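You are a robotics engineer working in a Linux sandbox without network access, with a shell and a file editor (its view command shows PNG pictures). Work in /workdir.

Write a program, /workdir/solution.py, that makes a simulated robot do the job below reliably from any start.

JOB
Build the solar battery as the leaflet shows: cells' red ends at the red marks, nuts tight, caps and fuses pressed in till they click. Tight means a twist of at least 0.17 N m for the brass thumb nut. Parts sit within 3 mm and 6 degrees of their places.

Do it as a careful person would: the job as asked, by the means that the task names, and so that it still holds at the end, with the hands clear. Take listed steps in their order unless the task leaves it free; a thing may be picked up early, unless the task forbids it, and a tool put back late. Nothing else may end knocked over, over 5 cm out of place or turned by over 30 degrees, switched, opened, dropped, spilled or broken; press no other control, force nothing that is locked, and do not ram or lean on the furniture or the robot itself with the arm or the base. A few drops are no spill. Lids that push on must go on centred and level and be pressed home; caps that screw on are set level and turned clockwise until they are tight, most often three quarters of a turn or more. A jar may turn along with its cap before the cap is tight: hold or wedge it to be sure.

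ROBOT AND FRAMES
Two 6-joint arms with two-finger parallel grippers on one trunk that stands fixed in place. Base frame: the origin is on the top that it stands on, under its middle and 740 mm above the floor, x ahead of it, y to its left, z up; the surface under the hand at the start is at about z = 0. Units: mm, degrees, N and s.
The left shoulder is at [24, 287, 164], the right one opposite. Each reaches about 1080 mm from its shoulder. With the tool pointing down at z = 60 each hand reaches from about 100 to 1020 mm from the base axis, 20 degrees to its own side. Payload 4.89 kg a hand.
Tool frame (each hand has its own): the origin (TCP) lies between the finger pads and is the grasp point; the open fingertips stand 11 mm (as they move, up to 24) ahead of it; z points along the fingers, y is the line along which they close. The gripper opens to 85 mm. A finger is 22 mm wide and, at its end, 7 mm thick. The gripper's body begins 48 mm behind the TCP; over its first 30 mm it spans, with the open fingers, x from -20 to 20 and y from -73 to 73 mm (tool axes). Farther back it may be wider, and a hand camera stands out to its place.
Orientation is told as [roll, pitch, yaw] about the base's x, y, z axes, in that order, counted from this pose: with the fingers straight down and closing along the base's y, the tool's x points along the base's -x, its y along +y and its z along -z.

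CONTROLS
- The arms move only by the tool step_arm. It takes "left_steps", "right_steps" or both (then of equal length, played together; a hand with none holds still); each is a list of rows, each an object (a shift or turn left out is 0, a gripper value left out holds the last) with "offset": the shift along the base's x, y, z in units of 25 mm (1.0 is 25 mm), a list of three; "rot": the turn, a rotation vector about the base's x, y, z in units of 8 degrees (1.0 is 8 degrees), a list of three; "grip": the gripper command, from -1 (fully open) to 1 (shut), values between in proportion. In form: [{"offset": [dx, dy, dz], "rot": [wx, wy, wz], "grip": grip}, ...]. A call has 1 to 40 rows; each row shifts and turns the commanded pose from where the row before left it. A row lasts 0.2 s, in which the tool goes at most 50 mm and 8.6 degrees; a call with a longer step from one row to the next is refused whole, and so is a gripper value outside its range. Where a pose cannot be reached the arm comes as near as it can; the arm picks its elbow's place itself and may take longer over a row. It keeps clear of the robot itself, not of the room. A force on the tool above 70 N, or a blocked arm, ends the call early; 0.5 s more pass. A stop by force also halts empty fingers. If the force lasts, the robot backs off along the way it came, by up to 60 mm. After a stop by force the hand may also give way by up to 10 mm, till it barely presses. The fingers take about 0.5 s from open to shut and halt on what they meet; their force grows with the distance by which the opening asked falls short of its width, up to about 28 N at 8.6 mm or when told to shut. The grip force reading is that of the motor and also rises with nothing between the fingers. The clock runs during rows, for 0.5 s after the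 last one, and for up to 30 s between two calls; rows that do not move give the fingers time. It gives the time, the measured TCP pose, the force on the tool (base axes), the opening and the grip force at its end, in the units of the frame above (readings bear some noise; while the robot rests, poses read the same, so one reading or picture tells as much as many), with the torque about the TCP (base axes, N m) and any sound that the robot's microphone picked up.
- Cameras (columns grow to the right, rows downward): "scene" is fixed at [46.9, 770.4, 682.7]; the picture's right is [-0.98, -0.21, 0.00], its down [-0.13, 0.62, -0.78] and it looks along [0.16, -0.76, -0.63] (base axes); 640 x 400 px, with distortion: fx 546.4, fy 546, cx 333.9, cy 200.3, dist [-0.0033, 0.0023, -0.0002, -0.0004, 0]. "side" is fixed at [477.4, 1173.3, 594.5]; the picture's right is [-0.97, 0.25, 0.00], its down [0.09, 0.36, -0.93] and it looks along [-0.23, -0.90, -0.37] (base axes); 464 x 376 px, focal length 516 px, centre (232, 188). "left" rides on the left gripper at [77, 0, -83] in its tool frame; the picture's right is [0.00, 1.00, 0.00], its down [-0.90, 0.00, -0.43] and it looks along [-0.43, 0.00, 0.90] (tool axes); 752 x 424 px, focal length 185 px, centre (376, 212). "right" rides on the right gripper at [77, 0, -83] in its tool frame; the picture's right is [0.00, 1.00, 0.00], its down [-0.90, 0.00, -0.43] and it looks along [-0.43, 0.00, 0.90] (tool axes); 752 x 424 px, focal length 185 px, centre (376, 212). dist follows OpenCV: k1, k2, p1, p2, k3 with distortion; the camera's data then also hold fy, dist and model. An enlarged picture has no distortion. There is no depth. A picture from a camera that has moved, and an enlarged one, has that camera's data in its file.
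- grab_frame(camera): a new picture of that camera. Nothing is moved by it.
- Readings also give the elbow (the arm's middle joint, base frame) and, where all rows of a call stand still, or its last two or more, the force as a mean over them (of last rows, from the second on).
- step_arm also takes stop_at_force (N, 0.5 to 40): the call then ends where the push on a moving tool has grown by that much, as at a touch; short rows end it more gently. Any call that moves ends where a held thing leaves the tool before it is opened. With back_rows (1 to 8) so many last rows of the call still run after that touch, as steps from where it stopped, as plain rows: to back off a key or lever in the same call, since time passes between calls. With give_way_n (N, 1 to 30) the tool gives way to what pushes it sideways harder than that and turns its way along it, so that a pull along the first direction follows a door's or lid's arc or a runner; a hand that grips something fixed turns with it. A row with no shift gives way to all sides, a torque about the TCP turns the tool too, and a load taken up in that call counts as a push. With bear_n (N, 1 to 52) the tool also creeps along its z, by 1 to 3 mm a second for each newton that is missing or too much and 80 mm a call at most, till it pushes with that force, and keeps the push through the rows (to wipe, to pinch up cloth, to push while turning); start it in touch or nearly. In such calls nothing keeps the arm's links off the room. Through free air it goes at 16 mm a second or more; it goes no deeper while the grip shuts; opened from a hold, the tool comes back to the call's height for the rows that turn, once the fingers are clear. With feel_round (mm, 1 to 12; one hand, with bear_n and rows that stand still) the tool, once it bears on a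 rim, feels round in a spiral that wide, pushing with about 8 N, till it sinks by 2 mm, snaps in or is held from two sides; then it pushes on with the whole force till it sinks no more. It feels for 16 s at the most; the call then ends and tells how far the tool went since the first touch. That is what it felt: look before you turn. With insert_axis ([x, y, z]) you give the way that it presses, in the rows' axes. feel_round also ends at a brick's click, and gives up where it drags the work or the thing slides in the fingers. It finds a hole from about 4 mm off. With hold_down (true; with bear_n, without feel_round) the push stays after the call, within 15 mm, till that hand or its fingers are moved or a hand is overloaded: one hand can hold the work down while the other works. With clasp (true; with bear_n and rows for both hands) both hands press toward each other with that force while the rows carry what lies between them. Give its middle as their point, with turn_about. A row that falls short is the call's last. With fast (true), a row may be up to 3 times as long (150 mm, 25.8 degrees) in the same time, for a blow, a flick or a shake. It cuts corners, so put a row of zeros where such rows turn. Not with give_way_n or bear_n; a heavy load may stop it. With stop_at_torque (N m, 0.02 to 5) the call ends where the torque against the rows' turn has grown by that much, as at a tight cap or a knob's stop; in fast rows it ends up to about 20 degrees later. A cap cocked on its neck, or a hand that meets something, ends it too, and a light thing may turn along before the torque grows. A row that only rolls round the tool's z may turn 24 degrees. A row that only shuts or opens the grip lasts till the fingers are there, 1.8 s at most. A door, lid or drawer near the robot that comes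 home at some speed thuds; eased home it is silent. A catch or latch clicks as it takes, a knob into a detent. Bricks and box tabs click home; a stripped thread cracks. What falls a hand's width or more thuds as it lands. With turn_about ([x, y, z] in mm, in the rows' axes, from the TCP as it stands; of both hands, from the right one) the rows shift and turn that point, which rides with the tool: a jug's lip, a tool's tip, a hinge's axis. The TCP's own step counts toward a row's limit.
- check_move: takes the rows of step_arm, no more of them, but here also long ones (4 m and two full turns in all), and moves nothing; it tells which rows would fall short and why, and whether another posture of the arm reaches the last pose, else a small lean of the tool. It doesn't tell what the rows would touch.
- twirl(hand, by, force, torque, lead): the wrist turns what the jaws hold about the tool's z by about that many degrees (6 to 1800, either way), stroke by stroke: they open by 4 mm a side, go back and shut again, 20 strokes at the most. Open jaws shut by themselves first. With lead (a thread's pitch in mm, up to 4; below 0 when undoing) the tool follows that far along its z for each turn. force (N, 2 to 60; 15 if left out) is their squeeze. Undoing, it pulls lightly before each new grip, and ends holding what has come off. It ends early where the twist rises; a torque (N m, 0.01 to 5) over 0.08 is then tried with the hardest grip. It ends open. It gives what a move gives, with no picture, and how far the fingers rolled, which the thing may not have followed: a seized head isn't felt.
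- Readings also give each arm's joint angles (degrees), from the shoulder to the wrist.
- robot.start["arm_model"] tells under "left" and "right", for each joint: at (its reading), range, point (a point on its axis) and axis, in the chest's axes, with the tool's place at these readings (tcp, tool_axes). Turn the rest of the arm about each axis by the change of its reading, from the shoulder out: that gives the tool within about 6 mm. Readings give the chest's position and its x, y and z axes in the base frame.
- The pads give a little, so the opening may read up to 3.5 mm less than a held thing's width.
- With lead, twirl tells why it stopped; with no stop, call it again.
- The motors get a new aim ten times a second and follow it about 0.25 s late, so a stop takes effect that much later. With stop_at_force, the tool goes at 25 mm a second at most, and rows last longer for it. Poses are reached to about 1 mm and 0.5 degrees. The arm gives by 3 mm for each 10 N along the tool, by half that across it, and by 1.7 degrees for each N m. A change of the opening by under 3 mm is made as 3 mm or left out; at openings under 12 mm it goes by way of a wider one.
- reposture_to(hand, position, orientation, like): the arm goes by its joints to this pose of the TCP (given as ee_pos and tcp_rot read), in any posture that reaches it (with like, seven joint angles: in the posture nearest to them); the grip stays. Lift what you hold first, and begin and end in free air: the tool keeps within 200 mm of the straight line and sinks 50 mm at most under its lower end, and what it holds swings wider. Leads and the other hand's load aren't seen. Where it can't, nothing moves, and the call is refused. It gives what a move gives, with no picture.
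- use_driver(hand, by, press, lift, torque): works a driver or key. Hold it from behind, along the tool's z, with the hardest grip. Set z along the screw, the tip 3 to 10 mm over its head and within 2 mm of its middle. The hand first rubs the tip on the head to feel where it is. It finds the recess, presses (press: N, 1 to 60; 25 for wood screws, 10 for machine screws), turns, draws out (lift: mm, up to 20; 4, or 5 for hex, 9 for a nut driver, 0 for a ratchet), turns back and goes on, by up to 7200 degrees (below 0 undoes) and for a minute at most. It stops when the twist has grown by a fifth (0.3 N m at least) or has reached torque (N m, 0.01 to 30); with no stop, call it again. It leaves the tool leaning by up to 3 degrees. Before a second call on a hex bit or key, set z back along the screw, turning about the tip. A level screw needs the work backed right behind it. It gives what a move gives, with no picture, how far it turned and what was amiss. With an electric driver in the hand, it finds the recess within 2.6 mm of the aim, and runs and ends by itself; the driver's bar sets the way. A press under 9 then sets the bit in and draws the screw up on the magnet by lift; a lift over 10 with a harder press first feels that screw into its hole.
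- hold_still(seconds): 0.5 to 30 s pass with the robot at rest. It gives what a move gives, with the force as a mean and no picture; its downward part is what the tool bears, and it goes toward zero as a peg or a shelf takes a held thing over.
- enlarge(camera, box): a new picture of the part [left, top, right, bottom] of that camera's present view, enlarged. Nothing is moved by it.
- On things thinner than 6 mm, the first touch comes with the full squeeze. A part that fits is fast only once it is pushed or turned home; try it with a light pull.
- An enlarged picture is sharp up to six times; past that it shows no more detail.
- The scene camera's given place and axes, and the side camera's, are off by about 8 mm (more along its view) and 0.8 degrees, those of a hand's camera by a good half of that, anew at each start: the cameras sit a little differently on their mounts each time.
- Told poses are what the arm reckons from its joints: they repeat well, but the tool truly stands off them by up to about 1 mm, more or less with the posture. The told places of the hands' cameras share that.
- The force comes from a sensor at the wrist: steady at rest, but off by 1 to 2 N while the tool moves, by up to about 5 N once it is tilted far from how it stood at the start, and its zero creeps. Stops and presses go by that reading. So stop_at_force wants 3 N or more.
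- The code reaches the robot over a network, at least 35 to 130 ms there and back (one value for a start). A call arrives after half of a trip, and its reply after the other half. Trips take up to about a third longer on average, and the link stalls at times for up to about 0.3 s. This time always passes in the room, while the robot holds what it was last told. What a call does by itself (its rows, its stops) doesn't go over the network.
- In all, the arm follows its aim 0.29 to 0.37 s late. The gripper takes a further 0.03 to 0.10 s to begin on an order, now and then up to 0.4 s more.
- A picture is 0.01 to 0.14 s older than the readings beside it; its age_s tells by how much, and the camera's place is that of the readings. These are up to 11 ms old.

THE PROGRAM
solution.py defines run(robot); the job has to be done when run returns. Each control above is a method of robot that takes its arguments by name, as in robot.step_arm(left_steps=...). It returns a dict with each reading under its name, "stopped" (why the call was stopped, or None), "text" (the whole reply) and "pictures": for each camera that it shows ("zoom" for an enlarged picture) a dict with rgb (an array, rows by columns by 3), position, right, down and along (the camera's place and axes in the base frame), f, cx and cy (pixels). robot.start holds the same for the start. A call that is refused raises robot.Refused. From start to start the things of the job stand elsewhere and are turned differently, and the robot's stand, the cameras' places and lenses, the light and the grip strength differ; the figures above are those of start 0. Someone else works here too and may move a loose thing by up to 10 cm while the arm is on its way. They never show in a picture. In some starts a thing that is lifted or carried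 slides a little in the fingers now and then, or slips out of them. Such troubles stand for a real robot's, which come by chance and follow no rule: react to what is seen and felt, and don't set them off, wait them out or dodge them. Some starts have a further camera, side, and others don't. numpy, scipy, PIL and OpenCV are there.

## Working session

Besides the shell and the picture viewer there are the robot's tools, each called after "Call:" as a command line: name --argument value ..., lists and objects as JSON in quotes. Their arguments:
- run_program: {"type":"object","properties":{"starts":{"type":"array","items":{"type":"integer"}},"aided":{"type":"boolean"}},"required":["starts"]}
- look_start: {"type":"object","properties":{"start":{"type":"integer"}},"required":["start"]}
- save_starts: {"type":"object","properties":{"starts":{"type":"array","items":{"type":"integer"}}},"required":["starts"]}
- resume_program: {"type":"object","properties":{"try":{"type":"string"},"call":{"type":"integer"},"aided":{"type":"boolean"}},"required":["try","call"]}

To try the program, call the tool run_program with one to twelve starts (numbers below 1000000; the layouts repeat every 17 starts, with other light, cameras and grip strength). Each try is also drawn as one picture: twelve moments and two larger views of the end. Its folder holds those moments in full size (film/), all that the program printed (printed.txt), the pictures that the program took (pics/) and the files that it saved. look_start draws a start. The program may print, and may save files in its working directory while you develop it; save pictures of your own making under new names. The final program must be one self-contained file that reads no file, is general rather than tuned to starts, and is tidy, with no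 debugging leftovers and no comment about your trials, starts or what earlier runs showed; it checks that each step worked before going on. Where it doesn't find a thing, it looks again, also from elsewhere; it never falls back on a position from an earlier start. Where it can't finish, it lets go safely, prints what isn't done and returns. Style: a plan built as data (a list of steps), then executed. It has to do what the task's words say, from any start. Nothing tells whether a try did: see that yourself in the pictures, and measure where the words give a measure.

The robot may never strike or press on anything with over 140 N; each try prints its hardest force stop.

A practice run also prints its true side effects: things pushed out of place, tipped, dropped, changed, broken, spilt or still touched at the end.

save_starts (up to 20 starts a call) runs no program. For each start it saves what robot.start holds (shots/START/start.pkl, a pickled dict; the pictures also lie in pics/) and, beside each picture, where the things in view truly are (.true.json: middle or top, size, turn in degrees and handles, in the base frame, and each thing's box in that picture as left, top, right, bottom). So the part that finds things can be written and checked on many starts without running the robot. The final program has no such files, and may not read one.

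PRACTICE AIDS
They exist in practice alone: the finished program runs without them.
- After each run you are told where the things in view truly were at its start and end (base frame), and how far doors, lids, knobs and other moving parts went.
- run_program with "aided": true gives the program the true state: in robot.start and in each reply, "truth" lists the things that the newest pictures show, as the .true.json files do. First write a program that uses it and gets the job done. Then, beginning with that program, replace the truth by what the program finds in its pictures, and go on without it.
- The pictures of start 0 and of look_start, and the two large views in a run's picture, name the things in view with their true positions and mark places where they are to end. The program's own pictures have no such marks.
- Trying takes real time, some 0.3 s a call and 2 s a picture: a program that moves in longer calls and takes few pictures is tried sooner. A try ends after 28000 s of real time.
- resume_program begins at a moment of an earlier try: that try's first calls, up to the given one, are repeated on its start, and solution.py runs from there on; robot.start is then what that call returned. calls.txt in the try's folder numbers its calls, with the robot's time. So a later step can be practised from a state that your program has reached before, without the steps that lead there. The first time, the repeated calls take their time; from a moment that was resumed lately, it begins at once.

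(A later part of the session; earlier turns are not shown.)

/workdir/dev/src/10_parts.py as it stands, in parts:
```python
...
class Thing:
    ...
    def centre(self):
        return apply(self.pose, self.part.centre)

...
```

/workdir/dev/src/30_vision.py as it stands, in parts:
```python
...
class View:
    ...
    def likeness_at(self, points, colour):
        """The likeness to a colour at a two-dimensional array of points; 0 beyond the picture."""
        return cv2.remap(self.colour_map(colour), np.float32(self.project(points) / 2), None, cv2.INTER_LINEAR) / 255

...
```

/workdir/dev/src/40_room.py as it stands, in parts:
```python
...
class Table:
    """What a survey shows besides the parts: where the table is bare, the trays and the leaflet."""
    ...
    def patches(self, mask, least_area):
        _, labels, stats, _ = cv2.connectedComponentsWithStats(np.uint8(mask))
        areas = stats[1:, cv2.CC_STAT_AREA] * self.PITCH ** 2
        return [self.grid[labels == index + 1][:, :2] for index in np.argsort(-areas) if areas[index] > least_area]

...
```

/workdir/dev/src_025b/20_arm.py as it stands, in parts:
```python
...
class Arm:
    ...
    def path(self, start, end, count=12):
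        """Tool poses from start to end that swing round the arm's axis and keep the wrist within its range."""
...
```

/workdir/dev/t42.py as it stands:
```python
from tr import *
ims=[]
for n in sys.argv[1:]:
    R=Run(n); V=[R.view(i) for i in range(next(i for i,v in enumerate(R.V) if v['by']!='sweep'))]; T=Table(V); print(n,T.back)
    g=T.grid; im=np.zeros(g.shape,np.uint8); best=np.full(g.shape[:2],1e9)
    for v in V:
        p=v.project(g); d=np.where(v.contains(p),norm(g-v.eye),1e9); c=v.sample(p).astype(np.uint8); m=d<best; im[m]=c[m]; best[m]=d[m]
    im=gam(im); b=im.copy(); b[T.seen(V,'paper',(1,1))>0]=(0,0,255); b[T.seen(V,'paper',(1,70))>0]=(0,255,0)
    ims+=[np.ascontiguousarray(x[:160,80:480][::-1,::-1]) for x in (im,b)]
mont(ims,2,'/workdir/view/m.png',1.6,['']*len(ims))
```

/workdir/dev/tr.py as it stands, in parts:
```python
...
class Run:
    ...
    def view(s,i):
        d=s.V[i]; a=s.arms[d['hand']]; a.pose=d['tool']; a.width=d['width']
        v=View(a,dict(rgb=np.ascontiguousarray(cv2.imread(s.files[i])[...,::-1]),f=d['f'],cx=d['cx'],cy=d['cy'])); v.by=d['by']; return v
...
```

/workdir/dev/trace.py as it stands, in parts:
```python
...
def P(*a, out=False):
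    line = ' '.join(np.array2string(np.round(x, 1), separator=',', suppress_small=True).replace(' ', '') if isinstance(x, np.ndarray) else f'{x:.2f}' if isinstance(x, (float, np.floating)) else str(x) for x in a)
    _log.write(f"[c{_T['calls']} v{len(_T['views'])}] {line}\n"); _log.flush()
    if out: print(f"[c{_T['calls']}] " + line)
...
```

```bash
cd /workdir/dev && sed -n 200,410p src/40_room.py
```

```text
def hand_points(opening):
    solids = gripper(opening).solids
    return np.vstack([solid_edges(solid, 999 * X, 5)[0] for solid in solids] + [gripper(opening).corners])


def pokes(point, opening, slants):
    """Tool poses with the fingertips at a point; at a slant, it is their lower edge that is there."""
    return np.array([shift(*point) @ turn(Z, yaw) @ turn(Y, slant) @ TOOL_DOWN @ shift(11 * np.sign(slant), 0, -fingertip(opening))
                     for slant in slants for yaw in range(0, 360, 15)])


def spokes(tool, lengths):
    """No shift, and level shifts of these lengths in eight directions about the tool."""
    closing = unit(tool[:3, 1] * [1, 1, 0])
    return [0 * X] + [length * apply(turn(Z, heading), closing) for length in lengths for heading in range(0, 360, 45)]


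def leans(tools):
    return angle_between(tools[..., :3, 2], -Z)


@dataclass
class Carry:
    """How a thing is taken and where it goes.

    grip: the tool's pose in the thing's frame. staged: it goes to the table.
    """
    cost: float
    arm: Arm
    grip: np.ndarray
    width: float
    opening: float
    target: np.ndarray = None
    staged: bool = False

    @property
    def holds(self):
        return self.arm.width > self.width - 5


class Surroundings:
    """The things that a hand has to keep clear of, and what it costs to be among them."""
    STEEPEST = 62
    RELEASE = 5

    def __init__(self, room, things):
        self.room, self.things = room, things
        self.coarse = Relief(things, (-100, -1200), (900, 1400), 6, (45,))
        self.top = 22 + max([100] + [thing.corners[:, 2].max() for thing in things if thing.part.name != "leaflet"])

    def close_up(self, point):
        return Relief(self.things, point - 260, point + 260, 1, (1.4, 3, 7))

    def lifted(self, tools, load=None):
        """The tool poses raised, if need be, until the hand and its load (points in the tool's frame) clear everything."""
        points = apply_each(tools, np.vstack([gripper(30).corners] + ([] if load is None else [load])))
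        tools = tools.copy()
        tools[:, 2, 3] += np.maximum(np.maximum(self.top - points[..., 2], 10 - self.coarse.headroom(points)[0]).max(1), 0)
        return tools

    def low_way(self, arm, end, load, floor, back):
        """Poses that take the held load to the pose end, or just above it, so that it has little way to fall.

        The load keeps close above the things under it, but no lower than floor. It goes round the high ones,
        by a shift at each end of the way and a bow between, and stays in front of x = back.
        """
        relief = Relief(self.things, (-100, -1200), (900, 1400), 4, (12,))
        direct = np.array([arm.aim] * 8 + arm.path(arm.aim, end, 22) + [end] * 8)
        held = apply_each(direct, apply(inverse(arm.pose), edge_points(load)[::3]))
        points = np.hstack([held, apply_each(direct, hand_points(round(arm.width))[::3])])
        bottoms, index = held[..., 2].min(1), np.arange(len(direct))[:, None]
        leaving, arriving = np.interp(index, (0, 7, 29), (0, 1, 0)), np.interp(index, (7, 29, 37), (0, 1, 0))
        sideways = unit(np.cross(Z, end[:3, 3] - arm.aim[:3, 3]))
        options = []
        for out, into, bow in itertools.product(spokes(arm.aim, (110, 200)), spokes(end, (100, 150)), (0, -300, 300)):
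            shifts = leaving * out + arriving * into + leaving * arriving * bow * sideways
            needed = maximum_filter1d(bottoms + 10 - relief.headroom(points + shifts[:, None])[0].min(1), 3)
            shifts[:, 2] = np.maximum(needed, max(floor, bottoms.min())) - bottoms
            shifts[[0, -1], 2] = np.maximum(shifts[[0, -1], 2], 0)
            risks = 1 + (needed / 30) ** 2 + 15 * (held[..., 0].max(1) + shifts[:, 0] > back)
            options.append((risks @ norm(np.diff(direct[:, :3, 3] + shifts, axis=0, prepend=direct[:1, :3, 3])), shifts))
        for _, shifts in sorted(options, key=lambda option: option[0]) + [options[0]]:
            way = direct.copy()
            way[:, :3, 3] += shifts
            way[:, 2, 3] += maximum_filter1d(np.maximum(-self.wrist_room(arm, way), 0), 3)
            if self.room.strain(arm, way).max() <= self.room.strain(arm, direct[[0, -1]]).max() + 1:
                break
        return way

    def wrist_room(self, arm, tools):
        return (self.coarse.headroom(arm.balls(tools)[:, WRIST])[0] - BALL_RADII[WRIST]).min(1)

    def arm_cost(self, arm, tools, load=None):
        cost = np.maximum(self.room.strain(arm, tools), self.room.strain(arm, self.lifted(tools, load)))
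        cost += np.interp(leans(tools), (0, 45, 60), (0, 1.8, 4))
        return np.where((self.wrist_room(arm, tools) > 0) & (leans(tools) < self.STEEPEST), cost, np.inf)

    @staticmethod
    def hand_cost(relief, tools, openings):
        points = np.vstack([hand_points(round(opening)) for opening in openings])
        touches = np.hstack([relief.headroom(apply_each(some, points)).min(-1) < 1
                             for some in np.array_split(tools, 1 + len(tools) // 100)])
        return np.where(touches[0], np.inf, 0.9 * touches[1] + 0.4 * touches[2])

    def takes(self, thing, arms, grips, widths, costs):
        """Ways to take the thing with these grips, the cheapest first."""
        tools, floor = thing.pose @ grips, np.clip(thing.corners[:, 2].min(), 0, 6)
        usable = np.flatnonzero((leans(tools) < self.STEEPEST) & (abs(tools[:, 2, 1]) < 0.35)
                                & (tip_height(tools, widths) > floor + 1) & (widths < 80))
        relief = self.close_up(thing.centre)
        found = []
        for width in set(widths[usable]):
            some = usable[widths[usable] == width]
            by_arm = [self.arm_cost(arm, tools[some]) + costs[some] + 0.1 * abs(tools[some, 2, 1]) * 57 for arm in arms]
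            worth_it = np.argsort(np.min(by_arm, 0))[:min(600, np.isfinite(np.min(by_arm, 0)).sum())]
            if not len(worth_it):
                continue
            openings = [min(width + extra, 85) for extra in (16, 8)]
            by_opening = np.array([self.hand_cost(relief, tools[some[worth_it]], (width, opening)) + extra_cost
                                   for opening, extra_cost in zip(openings, (0, 0.5))])
            for arm, arm_costs in zip(arms, by_arm):
                found += [Carry(cost, arm, grips[index], width, openings[choice]) for cost, index, choice
                          in zip(arm_costs[worth_it] + by_opening.min(0), some[worth_it], by_opening.argmin(0))
                          if np.isfinite(cost)]
        return sorted(found, key=lambda carry: carry.cost)

    def with_target(self, part, carry, targets, relief, extra=0.0):
        """The carry with the cheapest of the targets."""
        tools = targets @ carry.grip
        costs = self.arm_cost(carry.arm, tools, apply(inverse(carry.grip), part.corners)) + extra
        costs = costs + abs(carry.arm.posture(tools)[0][:, 3]) / 900
        near = np.argsort(costs)[:24]
        costs = costs[near] + self.hand_cost(relief, tools[near], (carry.width + self.RELEASE,))
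        return dataclasses.replace(carry, cost=carry.cost + costs.min(), target=targets[near[costs.argmin()]])

    def to_seat(self, thing, seat, arms):
        """The cheapest way to carry the thing straight to its seat, or None."""
        targets, relief = seat @ turns_of(thing.part), self.close_up(seat[:3, 3])
        grips, widths, costs = grips_of(thing.part)
        suit = (leans(grips) < self.STEEPEST) & (abs(grips[:, 2, 1]) < 0.1) & (tip_height(grips, widths) > 1)
        takes = self.takes(thing, arms, grips[suit], widths[suit], costs[suit])
        best = None
        for arm in arms:
            for carry in [each for each in takes if each.arm is arm][:40]:
                if best is None or carry.cost < best.cost - 0.15:
                    carry = self.with_target(thing.part, carry, targets, relief)
                    best = carry if carry.cost < (best.cost if best else np.inf) else best
        return best

    def to_open(self, thing):
        """How to drag a thing by its top to where it can be gripped: the arm, its pose on the thing and the shift; or None."""
        relief, outline = self.close_up(thing.centre), edge_points(thing)
        clearance = cv2.distanceTransform(np.uint8(relief.levels[0] < max(outline[:, 2].min(), 0) + 3), cv2.DIST_L2, 3)
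        ends = []
        for heading in range(0, 360, 15):
            track = np.outer(np.arange(0, 151, 5), apply(turn(Z, heading), X))
            room = clearance[tuple(np.moveaxis(relief.cells(outline + track[:, None]), -1, 0))]
            free = np.logical_and.accumulate(np.diff((room == 0).sum(1), prepend=len(outline)) <= 0)
            ends += [(min(room[index].min(), 30) - index / 2, track[index]) for index in np.flatnonzero(free)[4:]]
        moves = []
        for _, move in sorted(ends, key=lambda end: -end[0]):
            if len(moves) < 8 and all(norm(move - other) > 25 for other in moves):
                moves.append(move)
        top = apply(thing.pose, thing.part.pinches[0].faces.centre) * [1, 1, 0] + outline[:, 2].max() * Z
        tools = pokes(top, 0, (0, -15, 15, -30, 30, -45, 45))
        options = [(np.inf, None)]
        for move in moves:
            onward = self.takes(Thing(thing.part, shift(*move) @ thing.pose), self.room.arms, *grips_of(thing.part))
            hand = np.max([self.hand_cost(relief, shift(*share * move) @ tools, (0,)) for share in (0, 0.3, 0.65, 1)], 0)
            extra = (onward[0].cost if onward else 15) + norm(move) / 100
            for arm in self.room.arms:
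                costs = hand + np.maximum(self.arm_cost(arm, tools), self.arm_cost(arm, shift(*move) @ tools))
                options.append((costs.min() + extra, (arm, tools[costs.argmin()], move)))
        return min(options, key=lambda option: option[0])[1]

    def awkwardness(self, frames):
        """For poses of a thing on the table, what it would cost to take it from the side of its top."""
        top = frames[0, :3, 2] * [1, 1, 0]
        lean = shift(z=25) @ turn(np.cross(Z, top), 45) @ turn(Z, np.degrees(np.arctan2(top[1], top[0])))
        tools = frames @ pose(rotation=frames[0, :3, :3].T) @ lean
        return np.min([self.arm_cost(arm, tools @ turn(Z, spin) @ TOOL_DOWN)
                       for arm in self.room.arms for spin in (0, 180)], 0).clip(0, 8)

    def to_table(self, thing, rest, spots):
        """Ways to take the thing and set it down in that pose on one of the spots, the cheapest first."""
        rests = rest @ turns_of(thing.part)

        def rest_for(grips, widths):
            """The pose that suits each grip, raised if the fingertips would else be in the table."""
            frames = rests[np.argmin(grips[:, :3, 2] @ rests[:, 2, :3].T + 2 * abs(grips[:, :3, 1] @ rests[:, 2, :3].T), -1)]
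            drops = np.maximum(1.5 - tip_height(frames @ grips, widths), 0)
            frames[:, 2, 3] += drops
            return frames, drops

        grips, widths, costs = grips_of(thing.part)
        frames, drops = rest_for(grips, widths)
        suit = (leans(frames @ grips) < self.STEEPEST) & (abs((frames @ grips)[:, 2, 1]) < 0.35) & (drops < 6)
        takes = self.takes(thing, self.room.arms, grips[suit], widths[suit], (costs + drops / 3)[suit])
        takes = [carry for arm in self.room.arms for carry in [each for each in takes if each.arm is arm][:2]]
        carries = []
        for place, extra in spots if takes else ():
            relief = Relief(self.things, place - 200, place + 200, 3, (3, 6, 12))
            places = np.array([shift(*place) @ turn(Z, spin) for spin in range(0, 360, 30)])
            extra = extra + self.awkwardness(places @ rest) / 2
            carries.append(min((self.with_target(thing.part, carry, places @ rest_for(carry.grip[None], carry.width)[0], relief, extra)
                                for carry in takes), key=lambda carry: carry.cost))
        return sorted((dataclasses.replace(carry, staged=True) for carry in carries if np.isfinite(carry.cost)),
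                      key=lambda carry: carry.cost)
```

```bash
cd /workdir/dev && cat src/50_bench.py
```

```text
# ---------------------------------------------------------------- knowing where things are

class Bench:
    """The arms and all that is known of the table; moves the cameras about to keep that knowledge fresh."""
    SURVEYS = ((0, 0), (120, 15), (-120, -15), (60, 30))
    BEARINGS = (((-5, -12), (22, 12)), ((25, -15), (42, 15)))

    def __init__(self, robot):
        self.arms = [Arm(robot, "left"), Arm(robot, "right")]
        self.room = Room(robot, self.arms)
        self.span = (self.arms[1].pose[1, 3] - 100, min(self.arms[0].pose[1, 3] + 300, 680))
        self.base, self.table, self.surveys = None, None, 0
        self.loose, self.mounted = [], {}

    @property
    def assembly(self):
        return [self.base, *self.mounted.values()] if self.base else []

    def parts(self, *without):
        return [thing for thing in self.assembly + self.loose if thing not in without]

    def surroundings(self, *without):
        return Surroundings(self.room, self.parts(*without) + (self.table.fixtures if self.table else []))

    def travel(self, arm, tool, opening=None, parking=False):
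        """Takes the empty hand up, and then over everything to the pose or to the clear height above it."""
        around = self.surroundings()
        risen, above = around.lifted(np.array([arm.aim, tool]))
        way = around.lifted(self.room.way(arm, risen, above))
        self.set_out(arm, [risen, *way, tool], parking)
        arm.move(way, opening=opening)

    def set_out(self, arm, tools, parking=False):
        """Raises the hand to the first of the poses, and makes sure that the arm can go on through the others."""
        if tools[0][2, 3] > arm.aim[2, 3] + 1 and not arm.follow(tools[:1], 20) and arm.reply["stopped"]:
            raise Trouble(f"the {arm.name} hand is caught")
        if not parking:
            self.make_way(arm, tools)
        if not arm.reaches(tools[1:]):
            arm.shunned.append((tools[-1], np.inf))
            raise Trouble(f"the {arm.name} hand can't get there")

    def make_way(self, arm, tools):
        """Has the other arm stand aside for these poses of the arm."""
        other, stand = self.room.other(arm), self.room.stand_for(arm, tools)
        if not other.is_at(stand):
            self.travel(other, stand, parking=True)

    def sweep(self):
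        """Pictures of the whole table; each sweep takes them from other places than the one before."""
        offset, yaw = self.SURVEYS[self.surveys % len(self.SURVEYS)]
        self.surveys += 1
        count = int(np.ceil((self.span[1] - self.span[0]) / 250)) + 1
        stations = np.clip(np.linspace(*self.span, count) + offset, *self.span)
        views = []
        for arm in self.arms:
            mine = sorted((y for y in stations if (y - np.median(stations)) * arm.side > -10), key=lambda y: -arm.side * y)
            shots = [(shift(x, y, 335) @ turn(Z, yaw) @ turn(Y, tilt) @ TOOL_DOWN, edges)
                     for y in mine for x, tilt, edges in ((340, 10, (20, 310)), (440, 0, (270, 590)))]
            taken = []
            for tool, edges in shots:
                if np.isfinite(self.room.strain(arm, tool[None])[0]):
                    self.travel(arm, tool, opening=85)
                    taken.append(arm.picture([(x, tool[1, 3] + y, 0) for x in edges for y in (-215, 215)], 0))
            if arm.table_colour is None:
                arm.table_colour = table_colour([view.rgb for view in taken])
            views += taken
        return views

    def survey(self):
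        """Finds the base and all loose parts afresh."""
        views = self.sweep()
        self.find_base(views)
        self.table = self.table or Table(views)
        for arm in self.arms[::-1]:
            if not arm.calibrated:
                self.calibrate(arm)
        self.loose = identify(FAMILIES, views, self.assembly, self.on_table)

    def on_table(self, view, pixel):
        """The level on which a part seen at that pixel would lie; none beyond where parts can be."""
        point = view.on_level(pixel, 10)
        within = 40 < point[0] < self.table.back - 3 and abs(point[1] - self.base.centre[1]) < 620
        return {self.table.level(point)} if within else ()

    def on_base(self, thing):
        return (abs(apply(inverse(self.base.pose), thing.centre)) < BASE.corners.max(0))[:2].all()

    def find_base(self, views):
        """Finds the base, with what is mounted on it, wherever it stands in the views."""
        solids = [dataclasses.replace(solid, colour="any", centre=apply(step.seat, solid.centre))
                  for step in self.mounted for solid in step.part.solids]
        built = Part("battery", BASE.solids + solids, BASE.spots) if solids else BASE
        groups = [[view for view in views if view.arm is arm] for arm in self.arms] + [[view] for view in views]
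        found = [thing for group in groups for thing in search(built, group, [], lambda *_: (-6, 4))]
        if not found:
            raise Trouble("the base is not to be seen")
        self.base = self.base or Thing(BASE, np.eye(4))
        self.place_base(max(found, key=standing).pose)
        self.room.mind(self.assembly)

    def place_base(self, frame):
        """Takes the base, with what is mounted on it, to stand level on the table where a fit has put its top."""
        level = shift(*apply(frame, 84 * Z)[:2]) @ turn(Z, np.degrees(np.arctan2(frame[1, 0], frame[0, 0])))
        change, self.base.pose = level @ inverse(self.base.pose), level
        for thing in self.mounted.values():
            thing.pose = change @ thing.pose

    def calibrate(self, arm):
        """Looks at the base from six sides to learn how the camera sits on the hand."""
        around, plates = self.surroundings(), self.base.centre * [1, 1, 0] + 84 * Z
        tools = around.lifted(np.array([arm.viewpoint(plates, height, yaw, 8, aside) for yaw in range(0, 360, 30)
                                        for height in (150, 270) for aside in (-25, 0, 25)]))
        tools = tools[self.room.strain(arm, tools) < 0.6]
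        traits = np.c_[tools[:, :3, 3] / 100, 1.5 * tools[:, :2, 0]]
        chosen = [0]
        while len(chosen) < min(6, len(tools)):
            chosen.append(norm(traits[:, None] - traits[chosen]).min(1).argmax())
        if len(chosen) > 1:
            views = []
            for tool in sorted(tools[chosen], key=lambda each: arm.posture(each[None])[0][0, 3]):
                self.travel(arm, tool)
                views.append(arm.picture(self.base.corners, 5))
            arm.calibrated = calibrate(arm, views, self.base)
            if not arm.calibrated and self.surveys < 3:
                raise Trouble("the base has been moved")

    def look(self, thing, margin, handy=None, like=None):
        """Two pictures of the thing from places that see it unhindered.

        handy: the arm that had best take them. like: a tool pose to stay near to.
        """
        around, others = self.surroundings(), self.parts(thing)
        height = max(240 - thing.centre[2], 150, 1.7 * thing.part.radius, 1.9 * margin)
        options = []
        for arm, bearings in itertools.product(self.arms, self.BEARINGS):
            extra = 3 * (handy not in (arm, None)) + bearings[0][0] / 15
            if any(option[0] < extra + 1.5 for option in options):
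                continue
            for yaw, tilt in itertools.product(range(0, 360, 30), (0, 20, -20)):
                tools = around.lifted(np.array([arm.viewpoint(thing.centre, height, yaw, *each, tilt) for each in bearings]))
                cost = self.room.strain(arm, tools).sum() + abs(tilt) / 30 + (tools[:, 2, 3].mean() - thing.centre[2]) / 100
                if np.isfinite(cost):
                    rolls = arm.posture(np.array([tools[1], arm.aim if like is None else like]))[0][:, 3]
                    cost += np.ptp(rolls) / 200 + 4 * sum(hidden(inner_points(thing), arm, tool, others) for tool in tools)
                    options.append((cost + extra, arm, tools))
        if not options:
            raise Trouble(f"no camera gets near the {thing.part.name}")
        _, arm, tools = min(options, key=lambda option: option[0])
        views = []
        for tool in tools:
            self.travel(arm, tool, opening=85)
            views.append(arm.picture(thing.corners, margin))
        return views

    def inspect(self, thing, handy=None, like=None):
        """Looks closely at where a loose thing was seen, and round about if it has gone; gives it as it lies now."""
        families = [family for family in FAMILIES if thing.part in family]
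        raised = {bottom for bottom in [thing.corners[:, 2].min()] if bottom > 14}

        def levels(view, pixel):
            near = norm(view.on_level(pixel, thing.centre[2]) - thing.centre) < thing.part.radius + margin
            return raised | {self.table.level(view.on_level(pixel, 10))} if near else ()

        for margin in (18, 130, 18):
            views = self.look(thing, margin, handy, like)
            self.loose = [other for other in self.loose if other is not thing]
            found = identify(families, views, self.parts(), levels, 12)
            unmoved = Thing(thing.part, thing.pose)
            fit([unmoved], views, self.parts(), (3, 3, 3, 4, 4, 4), (4, 2.5, 1.5, 1))
            doubt(unmoved, views, self.parts(), raised | {self.table.level(thing.centre)})
            if all(standing(unmoved) > 1.15 * standing(each) for each in found if overlap(each, unmoved)):
                found = [each for each in found if not overlap(each, unmoved)] + [unmoved]
            found = [each for each in found if each.support > SURE + 2 / each.part.radius
                     and not any(overlap(each, other) for other in self.loose)]
            self.loose += found
            alike = [each for each in found if each.part is thing.part]
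            if alike:
                thing = max(alike, key=standing)
                if margin < 100:
                    return thing
            elif margin > 100:
                break
        raise Trouble(f"the {thing.part.name} is not where it was")

    def follow_base(self, views, *others):
        """Fits the base and what is mounted on it to the views."""
        others = self.loose + [thing for thing in others if thing not in self.loose]
        before = self.base.pose
        self.place_base(before)
        found = fit(self.assembly, views, others, (3, 3, 0.4, 0.1, 0.1, 2))
        if not found:
            self.place_base(before)
        return found

    def seat(self, step):
        """The step's seat, on the studs as they really stand."""
        seat = self.base.pose @ step.seat
        studs = [(apply(self.base.pose @ other.seat, stud), apply(thing.pose, stud))
                 for other, thing in self.mounted.items() if other.part is CELL for stud in ((0, 33, 85), (0, -33, 85))]
        studs += [(apply(self.base.pose, post),) * 2 for post in ((104, 33, 94), (-104, -33, 94))]
        studs = np.array([each for each in studs if norm((each[0] - seat[:3, 3])[:2]) < 30])
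        if not len(studs):
            return seat
        drawn, real = studs[:, 0] * [1, 1, 0], studs[:, 1] * [1, 1, 0]
        twist = np.degrees(np.cross(unit(drawn[0] - drawn[-1]), unit(real[0] - real[-1])))
        return moved(seat, np.r_[np.mean(real - drawn, 0), twist])
```

```bash
cd /workdir/dev && cat src/60_job.py
```

```text
# ---------------------------------------------------------------- doing the job

class Job(Bench):
    """Carries out the steps of the plan."""
    ATTEMPTS = 14
    TIGHT = 0.25

    def __init__(self, robot):
        super().__init__(robot)
        self.held, self.floor = None, 26

    @property
    def clicked(self):
        """Whether a click has been heard since the last part was picked up."""
        return any(arm.clicked for arm in self.arms)

    def install(self, step):
        """Tries until the step's part sits in its seat; tells whether it does."""
        for _ in range(self.ATTEMPTS):
            try:
                if self.attempt(step):
                    return True
            except Exception as trouble:
                print(f"{step.label}: {trouble}")
        return False

    def attempt(self, step):
        """Takes a part to the step's seat or, if it lies badly for that, to a better place; tells whether it is mounted."""
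        fallen = self.put_back()
        if fallen:
            self.seek(step, fallen)
        if not any(thing.part is step.part for thing in self.loose):
            self.survey()
        candidates = [thing for thing in self.loose if thing.part is step.part]
        if not candidates:
            raise Trouble(f"no {step.part.name} is to be seen")
        thing = max(candidates, key=lambda each: each.support - each.tilt / 300 + self.on_base(each)
                    - norm(each.centre - self.base.centre) / 700)
        self.room.mind(self.assembly + [Thing(step.part, self.seat(step))])
        rough = self.surroundings(thing).to_seat(thing, self.seat(step), self.arms)
        thing = self.inspect(thing, rough.arm, thing.pose @ rough.grip) if rough else self.inspect(thing)
        error = self.misfit(step, thing)
        if norm(error[:2]) < 2.5 and error[2] < step.let_go and norm(error[3:]) < 6:
            return self.complete(step, thing, rough.arm if rough else self.arms[0])
        carry = self.choose(step, thing)
        if carry is None:
            self.drag(thing)
            return False
        self.pick(thing, carry)
        if carry.staged:
            self.set_down(carry.target)
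            return False
        self.insert(step, thing, carry)
        return self.complete(step, thing, carry.arm)

    def choose(self, step, thing):
        """A carry to the seat or else one to the table that leads on to the seat; None if no grip reaches the thing."""
        around, seat = self.surroundings(thing), self.seat(step)
        direct = around.to_seat(thing, seat, self.arms)
        if direct and direct.cost < 5:
            return direct
        options = [(direct.cost - 4, direct)] if direct else []
        spots = self.table.free_spots(thing, self.parts(thing), seat[:3, 3])
        as_it_lies = shift(*-thing.centre[:2], -thing.corners[:, 2].min()) @ thing.pose
        for rest in [resting(thing.part, up) for up in thing.part.rests[:2]] + [as_it_lies]:
            if rest is as_it_lies and options:
                break
            for carry in around.to_table(thing, rest, spots)[:5]:
                placed = Thing(thing.part, carry.target)
                onward = around.to_seat(placed, seat, self.arms)
                if onward or rest is as_it_lies or placed.rest < thing.rest:
                    options.append((carry.cost / 2 + (onward.cost if onward else 20), carry))
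        return min(options, key=lambda option: option[0])[1] if options else None

    def drag(self, thing):
        """Draws a thing out of a tight spot with shut fingers bearing on its top."""
        way = self.surroundings(thing).to_open(thing)
        if way is None:
            thing.support -= 0.2
            raise Trouble(f"the {thing.part.name} can't be reached")
        arm, tool, move = way
        self.travel(arm, tool, opening=0)
        self.descend(arm, shift(z=8) @ tool, 6)
        arm.lower(shift(z=-4) @ tool, 4, 1.5)
        arm.shunned.append((tool, 1.5))
        arm.bear(7, 1)
        arm.bear(7, norm(move) / 15, move)
        thing.pose = shift(*move) @ thing.pose

    def pick(self, thing, carry):
        arm = carry.arm
        self.travel(arm, thing.pose @ carry.grip, opening=carry.opening)
        tool = thing.pose @ carry.grip
        clear = 15 + thing.corners[:, 2].max() - tip_height(tool, carry.opening)
        self.descend(arm, shift(z=clear) @ tool, 8)
        view, others = arm.picture(thing.corners), self.parts(thing)
        if hidden(inner_points(thing), arm, arm.pose, others + [view.hand]) < 0.4:
            if not fit([thing], [view], others, (2, 2, 0.2, 0.5, 0.5, 2), (2.5, 1.5), view.frame[:3, :3]):
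                raise Trouble(f"the {thing.part.name} has been moved")
        tool = thing.pose @ carry.grip
        self.descend(arm, tool, 6, slack=2)
        arm.grip(0)
        slip = step_between(inverse(carry.grip), inverse(arm.pose) @ thing.pose)
        carry.grip = inverse(moved(inverse(carry.grip), slip * [1, 0, 1, 0, 1, 0]))
        if not -3.5 < arm.width - carry.width < 2.5:
            arm.shunned.append((tool, 1.5))
            arm.grip(carry.opening)
            raise Trouble(f"the jaws didn't get hold of the {thing.part.name}")
        self.held = (thing, carry, thing.pose)
        for each in self.arms:
            each.clicked = False

    def descend(self, arm, tool, force, slack=0.0):
        """Goes down to a pose where nothing should be in the way."""
        if tool[2, 3] < arm.aim[2, 3] and arm.lower(tool, force, 5) and arm.pose[2, 3] - tool[2, 3] > slack:
            arm.shunned.append((tool, 1.5))
            raise Trouble(f"the {arm.name} hand met something on its way down")

    def carry_to(self, target):
        """Takes the held thing to a pose or just above it: by a low way, unless something unseen has been met on one."""
        thing, carry, _ = self.held
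        arm, around, tool = carry.arm, self.surroundings(thing), target @ carry.grip
        thing.pose = arm.pose @ inverse(carry.grip)
        way = around.low_way(arm, tool, thing, self.floor, self.table.back)
        self.set_out(arm, [*way, tool])
        arrived = arm.follow(way[1:], 30, stop_at_force=10)
        thing.pose = arm.pose @ inverse(carry.grip)
        if not arrived:
            self.floor = around.top
            raise Trouble(f"the {arm.name} hand met something on its way")
        if not carry.holds:
            raise Trouble(f"the {thing.part.name} slipped out")

    def release(self):
        thing, carry, _ = self.held
        thing.pose = carry.arm.pose @ inverse(carry.grip)
        carry.arm.grip(carry.width + Surroundings.RELEASE)
        self.held = None

    def set_down(self, target):
        _, carry, _ = self.held
        self.carry_to(target)
        carry.arm.lower(shift(z=12) @ target @ carry.grip, 8, 5)
        carry.arm.lower(shift(z=-3) @ target @ carry.grip, 4, 1.5)
        self.release()

    def put_back(self):
        """Empties the hand, if it can by putting what it holds back where it came from; else gives the thing that it lost."""
        if not self.held:
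            return None
        thing, carry, origin = self.held
        with contextlib.suppress(Trouble):
            if carry.holds:
                return self.set_down(origin)
        with contextlib.suppress(Trouble):
            if carry.holds:
                carry.arm.lower(shift(z=-thing.corners[:, 2].min()) @ carry.arm.aim, 6, 5)
        self.release()
        return thing

    def seek(self, step, thing):
        """Looks for a fallen part in its seat and round where it fell; failing that, calls for a fresh survey."""
        fall = self.surroundings(thing).close_up(thing.centre).headroom(edge_points(thing))[0].min()
        thing.pose = shift(z=-fall) @ thing.pose
        with contextlib.suppress(Trouble):
            if norm(self.misfit(step, thing)[:2]) < 20:
                self.check(step, thing)
        try:
            self.inspect(thing)
        except Trouble:
            self.loose = []

    def line_up(self, step, thing, carry):
        """Looks at the held part over its seat; gives the tool's pose that would seat it."""
        arm, spin = carry.arm, pose(rotation=(inverse(self.seat(step)) @ carry.target)[:3, :3])
        above = shift(z=step.entry + 10 + step.aside / 5)
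        places = [above @ shift(*side * step.aside * (carry.target @ carry.grip)[:3, 1]) @ carry.target for side in (1, -1)]
        self.carry_to(min(places, key=lambda each: self.room.strain(arm, (each @ carry.grip)[None])[0]))
        seated = Thing(thing.part, carry.target)
        view = arm.picture(np.vstack([seated.corners, thing.corners]), 45 if thing.part.radius < 100 else 5)
        if not self.follow_base([view], thing):
            self.loose = []
            raise Trouble("the base has been moved")
        firm, slid = Thing(thing.part, thing.pose), Thing(thing.part, thing.pose)
        fit([firm], [view], self.parts(thing), (0.4, 0.2, 0.25, 0.2, 0.4, 0.2), (1.5, 1, 1), arm.pose[:3, :3])
        fit([slid], [view], self.parts(thing), (2, 0.2, 2, 0.3, 5, 0.3), (5, 3, 1.5, 1), arm.pose[:3, :3])
        best = slid if slid.support > firm.support + 0.12 else firm
        thing.pose, thing.support = best.pose, best.support
        if best.support < LIKELY:
            raise Trouble(f"the {thing.part.name} has slid in the fingers")
        carry.grip = inverse(thing.pose) @ arm.pose
        carry.target = self.seat(step) @ spin
        if step.aside:
            self.carry_to(above @ carry.target)
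        return carry.target @ carry.grip

    def insert(self, step, thing, carry):
        """Puts the held part into its seat, feeling round for it if need be, and lets go."""
        arm, weight = carry.arm, 8 if thing.part is CELL else 4
        hops = [radius * np.array([np.cos(spin), np.sin(spin)]) for radius, count in ((0, 1), (0.9, 6), (1.8, 9))
                for spin in np.linspace(0, 2 * np.pi, count, endpoint=False)]
        heights = []
        for some in (hops[:1], hops + hops[:1]):
            tool = self.line_up(step, thing, carry)
            self.descend(arm, shift(z=step.entry + 4) @ tool, 10, slack=4)
            for hop in some:
                arm.move([shift(*hop, step.entry + 4) @ tool], pace=8)
                arm.lower(shift(*hop, -1) @ tool, weight, 1.5)
                heights.append(arm.pose[2, 3] - tool[2, 3])
                rim = np.median(heights)
                if 1.5 < heights[-1] < max((step.entry + step.let_go) / 2, step.entry - 4, rim - 2.5):
                    arm.bear(15, 2, give_way_n=3)
                if arm.pose[2, 3] - tool[2, 3] < step.let_go + np.clip(rim - step.entry - 0.5, 0, 3):
                    return self.release()
                arm.move([shift(z=4) @ arm.pose])
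                if arm.reading("ft_force")[2] < -weight - 4:
                    return self.release()
        raise Trouble(f"the {thing.part.name} doesn't go in")

    def complete(self, step, thing, arm):
        """Tightens or presses the part as the step asks, and checks that it sits."""
        for _ in range(3):
            firm = {"tighten": self.tighten, "press": self.press}.get(step.finish, lambda *_: True)(step, thing, arm)
            error = self.check(step, thing, arm)
            if norm(error[:2]) > 2.5 or norm(error[3:]) > 10:
                break
            if firm and abs(error[2]) < 2 and norm(error[3:]) < 5:
                self.loose.remove(thing)
                self.mounted[step] = thing
                return True
            if not step.finish:
                self.press(step, thing, arm)
        raise Trouble(f"the {thing.part.name} doesn't sit right")

    def nearest_seat(self, step, thing):
        """The step's seat, turned as the thing is if its symmetry allows."""
        spins = self.seat(step) @ turns_of(step.part)
        return spins[np.argmax(spins[:, :3, 0] @ thing.pose[:3, 0])]

    def misfit(self, step, thing):
        """The shift and turn by which the thing is off its seat."""
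        return step_between(self.nearest_seat(step, thing), thing.pose) * [1, 1, 1, 1, 1, thing.part.symmetry < ROUND]

    def check(self, step, thing, arm=None):
        """Looks at a part that should be in its seat; gives how far it is from there."""
        views = self.look(thing, 45 if thing.part.radius < 100 else 5, arm)
        self.follow_base(views)
        others, seat = self.parts(thing), self.nearest_seat(step, thing)
        best = Thing(thing.part, seat)
        fit([best], views, others, (0.6, 0.6, 0.4, 0.05, 0.05, 1), (2, 1.5, 1))
        raised = [Thing(thing.part, shift(z=share * step.entry) @ seat) for share in (0.3, 0.65, 1)]
        for each in raised:
            fit([each], views, others, (3, 3, 3, 4, 4, 4))
        best = max([best] + [each for each in raised if each.support > best.support + 0.1], key=standing)
        if best.support < (LIKELY if step.finish else SURE):
            raise Trouble(f"the {thing.part.name} isn't in its seat")
        thing.pose, thing.support = best.pose, best.support
        return self.misfit(step, thing)

    def stand_over(self, point, arm, opening, turning):
        """Brings a hand to just above a point; gives the arm and its pose with the fingertips at the point.

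        turning: the hand must be upright and free to roll.
        """
        around = self.surroundings()
        tools = pokes(point, opening, (0,) if turning else (0, -15, 15))
        options = []
        for each in self.arms:
            costs = around.arm_cost(each, tools)
            rolls = each.posture(np.vstack([tools, each.aim[None]]))[0][:, 3]
            blocked = np.mean(np.isinf(costs[abs(rolls[:-1]) < 160])) * turning
            costs = costs + leans(tools) / 15 + abs(rolls[:-1] - rolls[-1]) / 200 + 2 * (each is not arm) + 20 * blocked
            options.append((costs.min(), each, tools[costs.argmin()]))
        cost, arm, tool = min(options, key=lambda option: option[0])
        if np.isinf(cost):
            raise Trouble("no hand can get there")
        self.travel(arm, tool, opening=opening)
        if turning:
            self.make_way(arm, tools)
        return arm, tool

    def press(self, step, thing, arm):
        """Presses the part down with shut fingers; tells whether it has clicked."""
        if not self.clicked:
            arm, tool = self.stand_over(self.seat(step)[:3, 3] * [1, 1, 0] + thing.corners[:, 2].max() * Z, arm, 0, False)
            arm.lower(shift(z=-step.entry) @ tool, 5)
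            for force in (30, 52) if step.finish else (15,):
                if not self.clicked:
                    arm.bear(force, 2.5)
            arm.move([shift(z=15) @ tool], pace=10)
        return self.clicked

    def tighten(self, step, thing, arm):
        """Runs the nut down its stud, with the fingertips staying above the busbar; tells whether it has come tight."""
        lowest = self.seat(step)[:3, 3] + 11.5 * Z
        spare = max(thing.corners[:, 2].max() - 6.5 - lowest[2], 0)
        arm, tool = self.stand_over(lowest, arm, 34, True)
        self.descend(arm, shift(z=spare) @ tool, 6, slack=2)
        for _ in range(4):
            if arm.twirl(self.TIGHT, lead=float(np.clip(spare / 3, 0.1, 1))):
                return True
            spare, roll = max(spare - 2.7, 0), step_between(np.eye(4), inverse(tool) @ arm.pose)[5]
            arm.move([shift(z=spare) @ tool @ turn(Z, roll)])
        return False

    def withdraw(self):
        """Empties the hands and takes them up and away from the work."""
        with contextlib.suppress(Trouble):
            self.put_back()
        for arm in self.arms:
            if not any(arm.is_at(stand) for stand in self.room.stands[arm]):
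                with contextlib.suppress(Trouble):
                    self.travel(arm, self.room.stands[arm][0], parking=True)


def run(robot):
    job = Job(robot)
    remaining = list(PLAN)
    while remaining and job.install(remaining[0]):
        remaining.pop(0)
    job.withdraw()
    print("Not done: " + ", ".join(step.label for step in remaining) if remaining else "The battery is built.")
```

```bash
cd /workdir/dev && cat tr.py | head -60; ls /workdir; ls /workdir/runs 2>/dev/null | tail -5; python3 t42.py 015_start0 025_start16 017_start12 023_start128
```

```text
"""load traces: R=Run('014_start0'); R.view(i); R.world(i) -> assembly, loose"""
from dv import *
PARTS={p.name:p for p in sum(FAMILIES,(BASE,))}
class FakeRobot: pass
class OffArm(Arm): pose=None; width=85
def off_arm(h,start):
    r=FakeRobot(); r.start=pickle.load(open(f'/workdir/shots/{start%17}/start.pkl','rb')); a=Arm(r,h); p=a.pose; a.__class__=OffArm; a.pose=p; return a
class Run:
    def __init__(s,name):
        s.dir='/workdir/runs/'+name; d=pickle.load(open(s.dir+'/trace.pkl','rb')); s.V,s.E=d['views'],d['events']
        s.files=sorted(glob.glob(s.dir+'/pics/*_zoom.png'),key=lambda f:int(f.split('/')[-1].split('_')[0]))[-len(s.V):]
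        w=s.E[-1][1]; s.arms={}
        for h in('left','right'): a=s.arms[h]=off_arm(h,int(name.split('start')[1].split('_')[0])); a.mount=w['mounts'][h]; a.table_colour=w['colours'][h]
    def view(s,i):
        d=s.V[i]; a=s.arms[d['hand']]; a.pose=d['tool']; a.width=d['width']
        v=View(a,dict(rgb=np.ascontiguousarray(cv2.imread(s.files[i])[...,::-1]),f=d['f'],cx=d['cx'],cy=d['cy'])); v.by=d['by']; return v
    def things(s,w):
        A=([Thing(BASE,w['base'])] if w['base'] is not None else [])+[Thing(PARTS[n],p) for _,n,p in w['mounted']]
        return A,[Thing(PARTS[n],p,q) for n,p,q in w['loose']]
    def before(s,i): return s.things(s.V[i]['world'])
    def after(s,i):
        return s.things(next((w for n,w in s.E if w['nviews']>i),s.E[-1][1]))
def show(R,idx,cols=2,k=1,over=True,out='/workdir/view/m.png',scale=1):
    ims=[]
    for i in idx:
        v=R.view(i); A,L=R.after(i); ims.append(draw(v,A+L if over else [],k))
    mont(ims,cols,out,scale,[f'{i} {R.V[i]["by"]} {R.V[i]["hand"]}' for i in idx])
def off_job(R,w):
    """a Job as it stood in the world w of a trace"""
    r=FakeRobot(); r.start=pickle.load(open(f'/workdir/shots/{int(R.dir.split("start")[-1].split("_")[0])%17}/start.pkl','rb')); j=Job(r)
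    for a in j.arms: a.mount=w['mounts'][a.name]; a.table_colour=w['colours'][a.name]
    A,j.loose=R.things(w); j.base=A[0]; j.mounted={next(s for s in PLAN if s.label==l):t for (l,_,_),t in zip(w['mounted'],A[1:])}
    V=[]
    for i,v in enumerate(R.V):
        if v['by']!='sweep': break
        V.append(R.view(i))
    j.table=Table(V); j.room.sides=w['sides']; j.room.mind(A); return j
if __name__=='__main__':
    a=sys.argv; show(Run(a[1]),[int(i) for i in a[2].split(',')],int(a[3]),1,len(a)<6,scale=float(a[4]) if len(a)>4 else 1)
__pycache__
dev
pics
runs
shots
solution.py
start0
view
025_start4
025_start6
025_start7
025_start8
025_start9
015_start0 452.0
025_start16 452.0
017_start12 536.0
023_start128 540.0
```

View /workdir/view/m.png

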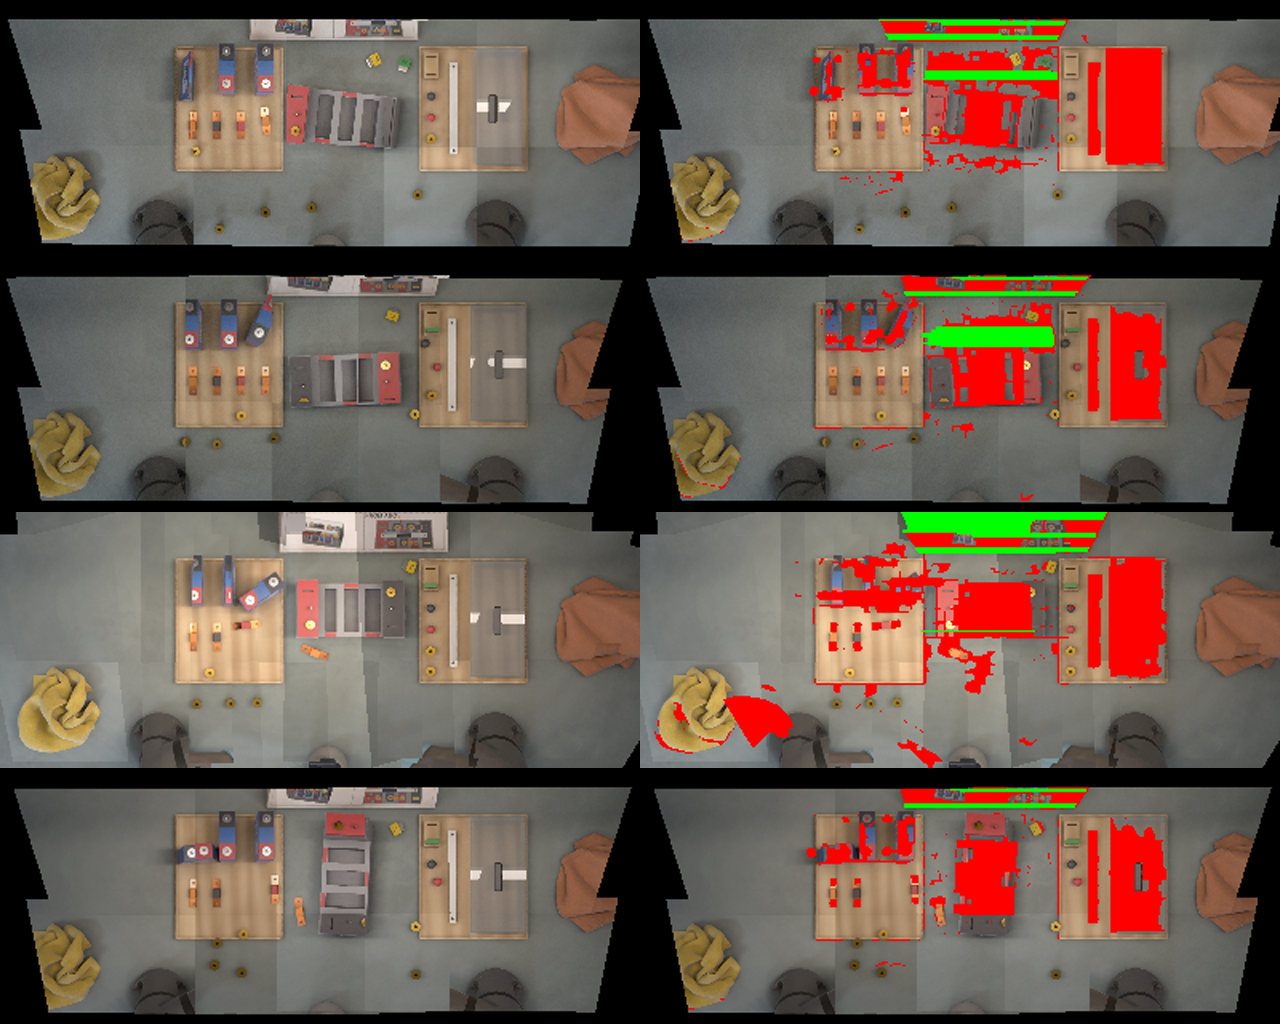

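```bash
cd /workdir/dev && cat > t43.py <<'E'
from tr import *
import os
from multiprocessing import Pool
def one(n):
    try:
        R=Run(n); V=[R.view(i) for i in range(next(i for i,v in enumerate(R.V) if v['by']!='sweep'))][:16]
    except Exception as e: return None
    T=Table(V); out=[n,T.back,len(T.fixtures)]
    for L in (70,80,88):
      for ex in (0,1):
        mask = np.uint8(np.max([v.likeness_at(T.grid,'paper')>0.5 for v in V],0))
        if ex: mask[T.elbow_room>0]=0
        mask=cv2.morphologyEx(cv2.morphologyEx(mask,cv2.MORPH_CLOSE,np.ones((3,3))),cv2.MORPH_OPEN,np.ones((1,L)))
        s=T.patches(mask*(T.grid[...,0]>450),1000)
        out.append(min([int(p[:,0].min()) for p in s],default=0))
    out.append([tuple(np.round(np.r_[f.centre[:2],2*f.part.solids[0].half[:2]]).astype(int).tolist()) for f in T.fixtures if f.part.name=='tray'])
    return out
names=[os.path.basename(p) for g in sys.argv[1:] for p in sorted(glob.glob('/workdir/runs/'+g))]
with Pool(6) as P:
    for o in P.imap(one,names):
        if o: print(*o)
E
nproc; python3 t43.py '01[5-9]_*' '02*' 2>&1 | awk '{ $1=$1; print }' | cut -c1-170
```

```text
2
015_start0 452.0 3 452 0 452 0 540 0 [(366, 246, 268, 308), (366, -300, 144, 308)]
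015_start12 540.0 3 540 0 540 0 540 0 [(366, 244, 272, 308), (366, -306, 308, 148)]
015_start3 540.0 3 540 540 540 540 540 540 [(366, 246, 268, 308), (366, -306, 148, 308)]
016_start1 540.0 3 540 540 540 540 540 0 [(366, 644, 272, 308), (366, 96, 312, 152)]
016_start11 544.0 3 544 544 544 544 544 548 [(366, 246, 308, 268), (364, -298, 140, 312)]
016_start13 544.0 3 544 544 544 544 544 544 [(366, 244, 272, 308), (366, -300, 144, 308)]
016_start16 540.0 3 540 540 540 540 540 540 [(366, 246, 268, 308), (366, -306, 156, 308)]
016_start5 540.0 3 540 0 540 0 540 0 [(366, 344, 272, 308), (366, -204, 152, 308)]
016_start7 540.0 3 540 540 540 540 540 540 [(366, 544, 272, 308), (366, -4, 144, 308)]
017_start12 540.0 4 540 0 540 0 540 0 [(366, 244, 272, 308), (366, -302, 308, 148), (482, 166, 116, 76)]
017_start2 548.0 3 548 0 548 0 548 0 [(366, 244, 308, 272), (366, -302, 148, 308)]
017_start4 540.0 3 540 540 540 540 540 540 [(366, 246, 268, 308), (366, -302, 148, 308)]
017_start5 536.0 3 536 0 540 0 540 0 [(364, 346, 268, 312), (366, -202, 148, 308)]
020_start12 540.0 3 540 0 540 0 540 0 [(366, 246, 268, 308), (366, -302, 148, 308)]
020_start13 544.0 3 544 0 544 0 544 0 [(366, 244, 272, 308), (366, -300, 144, 308)]
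020_start4 540.0 3 540 540 540 540 540 540 [(366, 246, 268, 308), (366, -304, 152, 308)]
020_start5 540.0 3 540 0 540 0 540 0 [(364, 344, 272, 312), (366, -199, 312, 146)]
022_start101 540.0 3 540 540 540 540 540 540 [(366, 246, 268, 308), (366, -310, 156, 308)]
022_start102 540.0 3 540 0 540 0 540 0 [(366, 246, 268, 308), (366, -302, 140, 308)]
022_start103 540.0 3 540 540 540 0 544 0 [(354, 615, 324, 278), (370, 102, 140, 316)]
022_start105 540.0 3 540 0 540 0 540 0 [(366, 244, 272, 308), (366, -302, 148, 308)]
022_start107 540.0 3 540 0 540 0 540 0 [(366, 346, 268, 308), (366, -204, 310, 148)]
022_start109 540.0 3 540 540 540 540 540 540 [(366, 546, 268, 308), (366, -8, 152, 308)]
022_start113 544.0 3 544 548 544 0 544 0 [(366, 246, 268, 308), (366, -300, 144, 308)]
022_start116 540.0 3 540 540 540 0 540 0 [(364, 396, 312, 272), (368, -146, 164, 312)]
023_start120 540.0 3 540 540 540 540 540 0 [(366, 646, 268, 308), (366, 96, 152, 308)]
023_start121 548.0 3 548 0 548 0 548 0 [(366, 244, 308, 272), (366, -304, 152, 308)]
023_start123 540.0 3 540 540 540 540 540 540 [(366, 246, 268, 308), (366, -300, 144, 308)]
023_start124 540.0 3 540 0 540 0 540 0 [(366, 346, 268, 308), (366, -204, 152, 308)]
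023_start125 548.0 3 548 548 548 0 548 0 [(366, 244, 272, 308), (366, -306, 148, 308)]
023_start127 540.0 3 540 540 540 540 540 540 [(366, 244, 272, 308), (366, -308, 152, 308)]
023_start128 540.0 4 540 540 540 540 540 540 [(366, 246, 268, 308), (366, -304, 152, 308), (484, 322, 116, 72)]
023_start129 544.0 3 544 548 548 0 548 0 [(366, 246, 268, 308), (366, -300, 144, 308)]
023_start131 536.0 4 536 0 540 0 540 0 [(366, 246, 268, 308), (366, -298, 140, 308), (484, 170, 124, 72)]
023_start132 544.0 3 544 544 544 0 544 0 [(366, 244, 272, 308), (366, -310, 164, 308)]
023_start133 540.0 3 540 0 540 0 540 0 [(366, 396, 272, 308), (368, -144, 158, 313)]
023_start134 540.0 3 540 540 540 540 540 540 [(366, 244, 308, 272), (366, -310, 164, 308)]
024_start102 540.0 3 540 0 540 0 540 0 [(366, 246, 268, 308), (364, -302, 140, 312)]
024_start105 540.0 3 540 0 540 0 540 0 [(366, 244, 272, 308), (366, -300, 144, 308)]
024_start109 540.0 3 540 540 540 0 540 0 [(364, 544, 272, 312), (366, -10, 156, 308)]
024_start123 540.0 3 540 540 540 540 540 540 [(366, 246, 268, 308), (366, -302, 148, 308)]
024_start124 540.0 3 540 0 540 0 540 0 [(366, 346, 268, 308), (366, -204, 152, 308)]
024_start131 540.0 4 540 0 540 0 540 0 [(364, 246, 268, 312), (366, -296, 136, 308), (484, 172, 120, 72)]
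025_start0 452.0 3 452 0 452 0 540 0 [(366, 246, 268, 308), (366, -302, 308, 148)]
025_start10 544.0 3 544 548 544 0 544 0 [(366, 246, 268, 308), (366, -298, 148, 308)]
025_start11 544.0 3 544 544 544 544 544 548 [(366, 242, 276, 308), (368, -296, 144, 312)]
025_start13 544.0 3 544 544 544 548 544 548 [(366, 244, 272, 308), (366, -300, 144, 308)]
025_start16 452.0 3 452 580 540 0 540 0 [(366, 246, 268, 308), (366, -306, 156, 308)]
025_start2 548.0 3 548 0 548 0 548 0 [(366, 246, 308, 268), (366, -302, 148, 308)]
025_start3 540.0 3 540 540 540 540 540 540 [(366, 246, 268, 308), (366, -304, 152, 308)]
025_start4 540.0 3 540 540 540 540 540 540 [(366, 246, 268, 308), (366, -304, 152, 308)]
025_start6 548.0 3 548 0 548 0 548 0 [(366, 246, 268, 308), (366, -302, 148, 308)]
025_start7 540.0 3 540 540 540 540 540 540 [(366, 544, 308, 272), (366, -6, 148, 308)]
025_start8 540.0 3 540 540 540 540 540 0 [(366, 244, 272, 308), (366, -300, 144, 308)]
025_start9 540.0 4 540 540 540 0 540 0 [(366, 244, 308, 272), (366, -302, 148, 308), (484, 326, 108, 72)]
```

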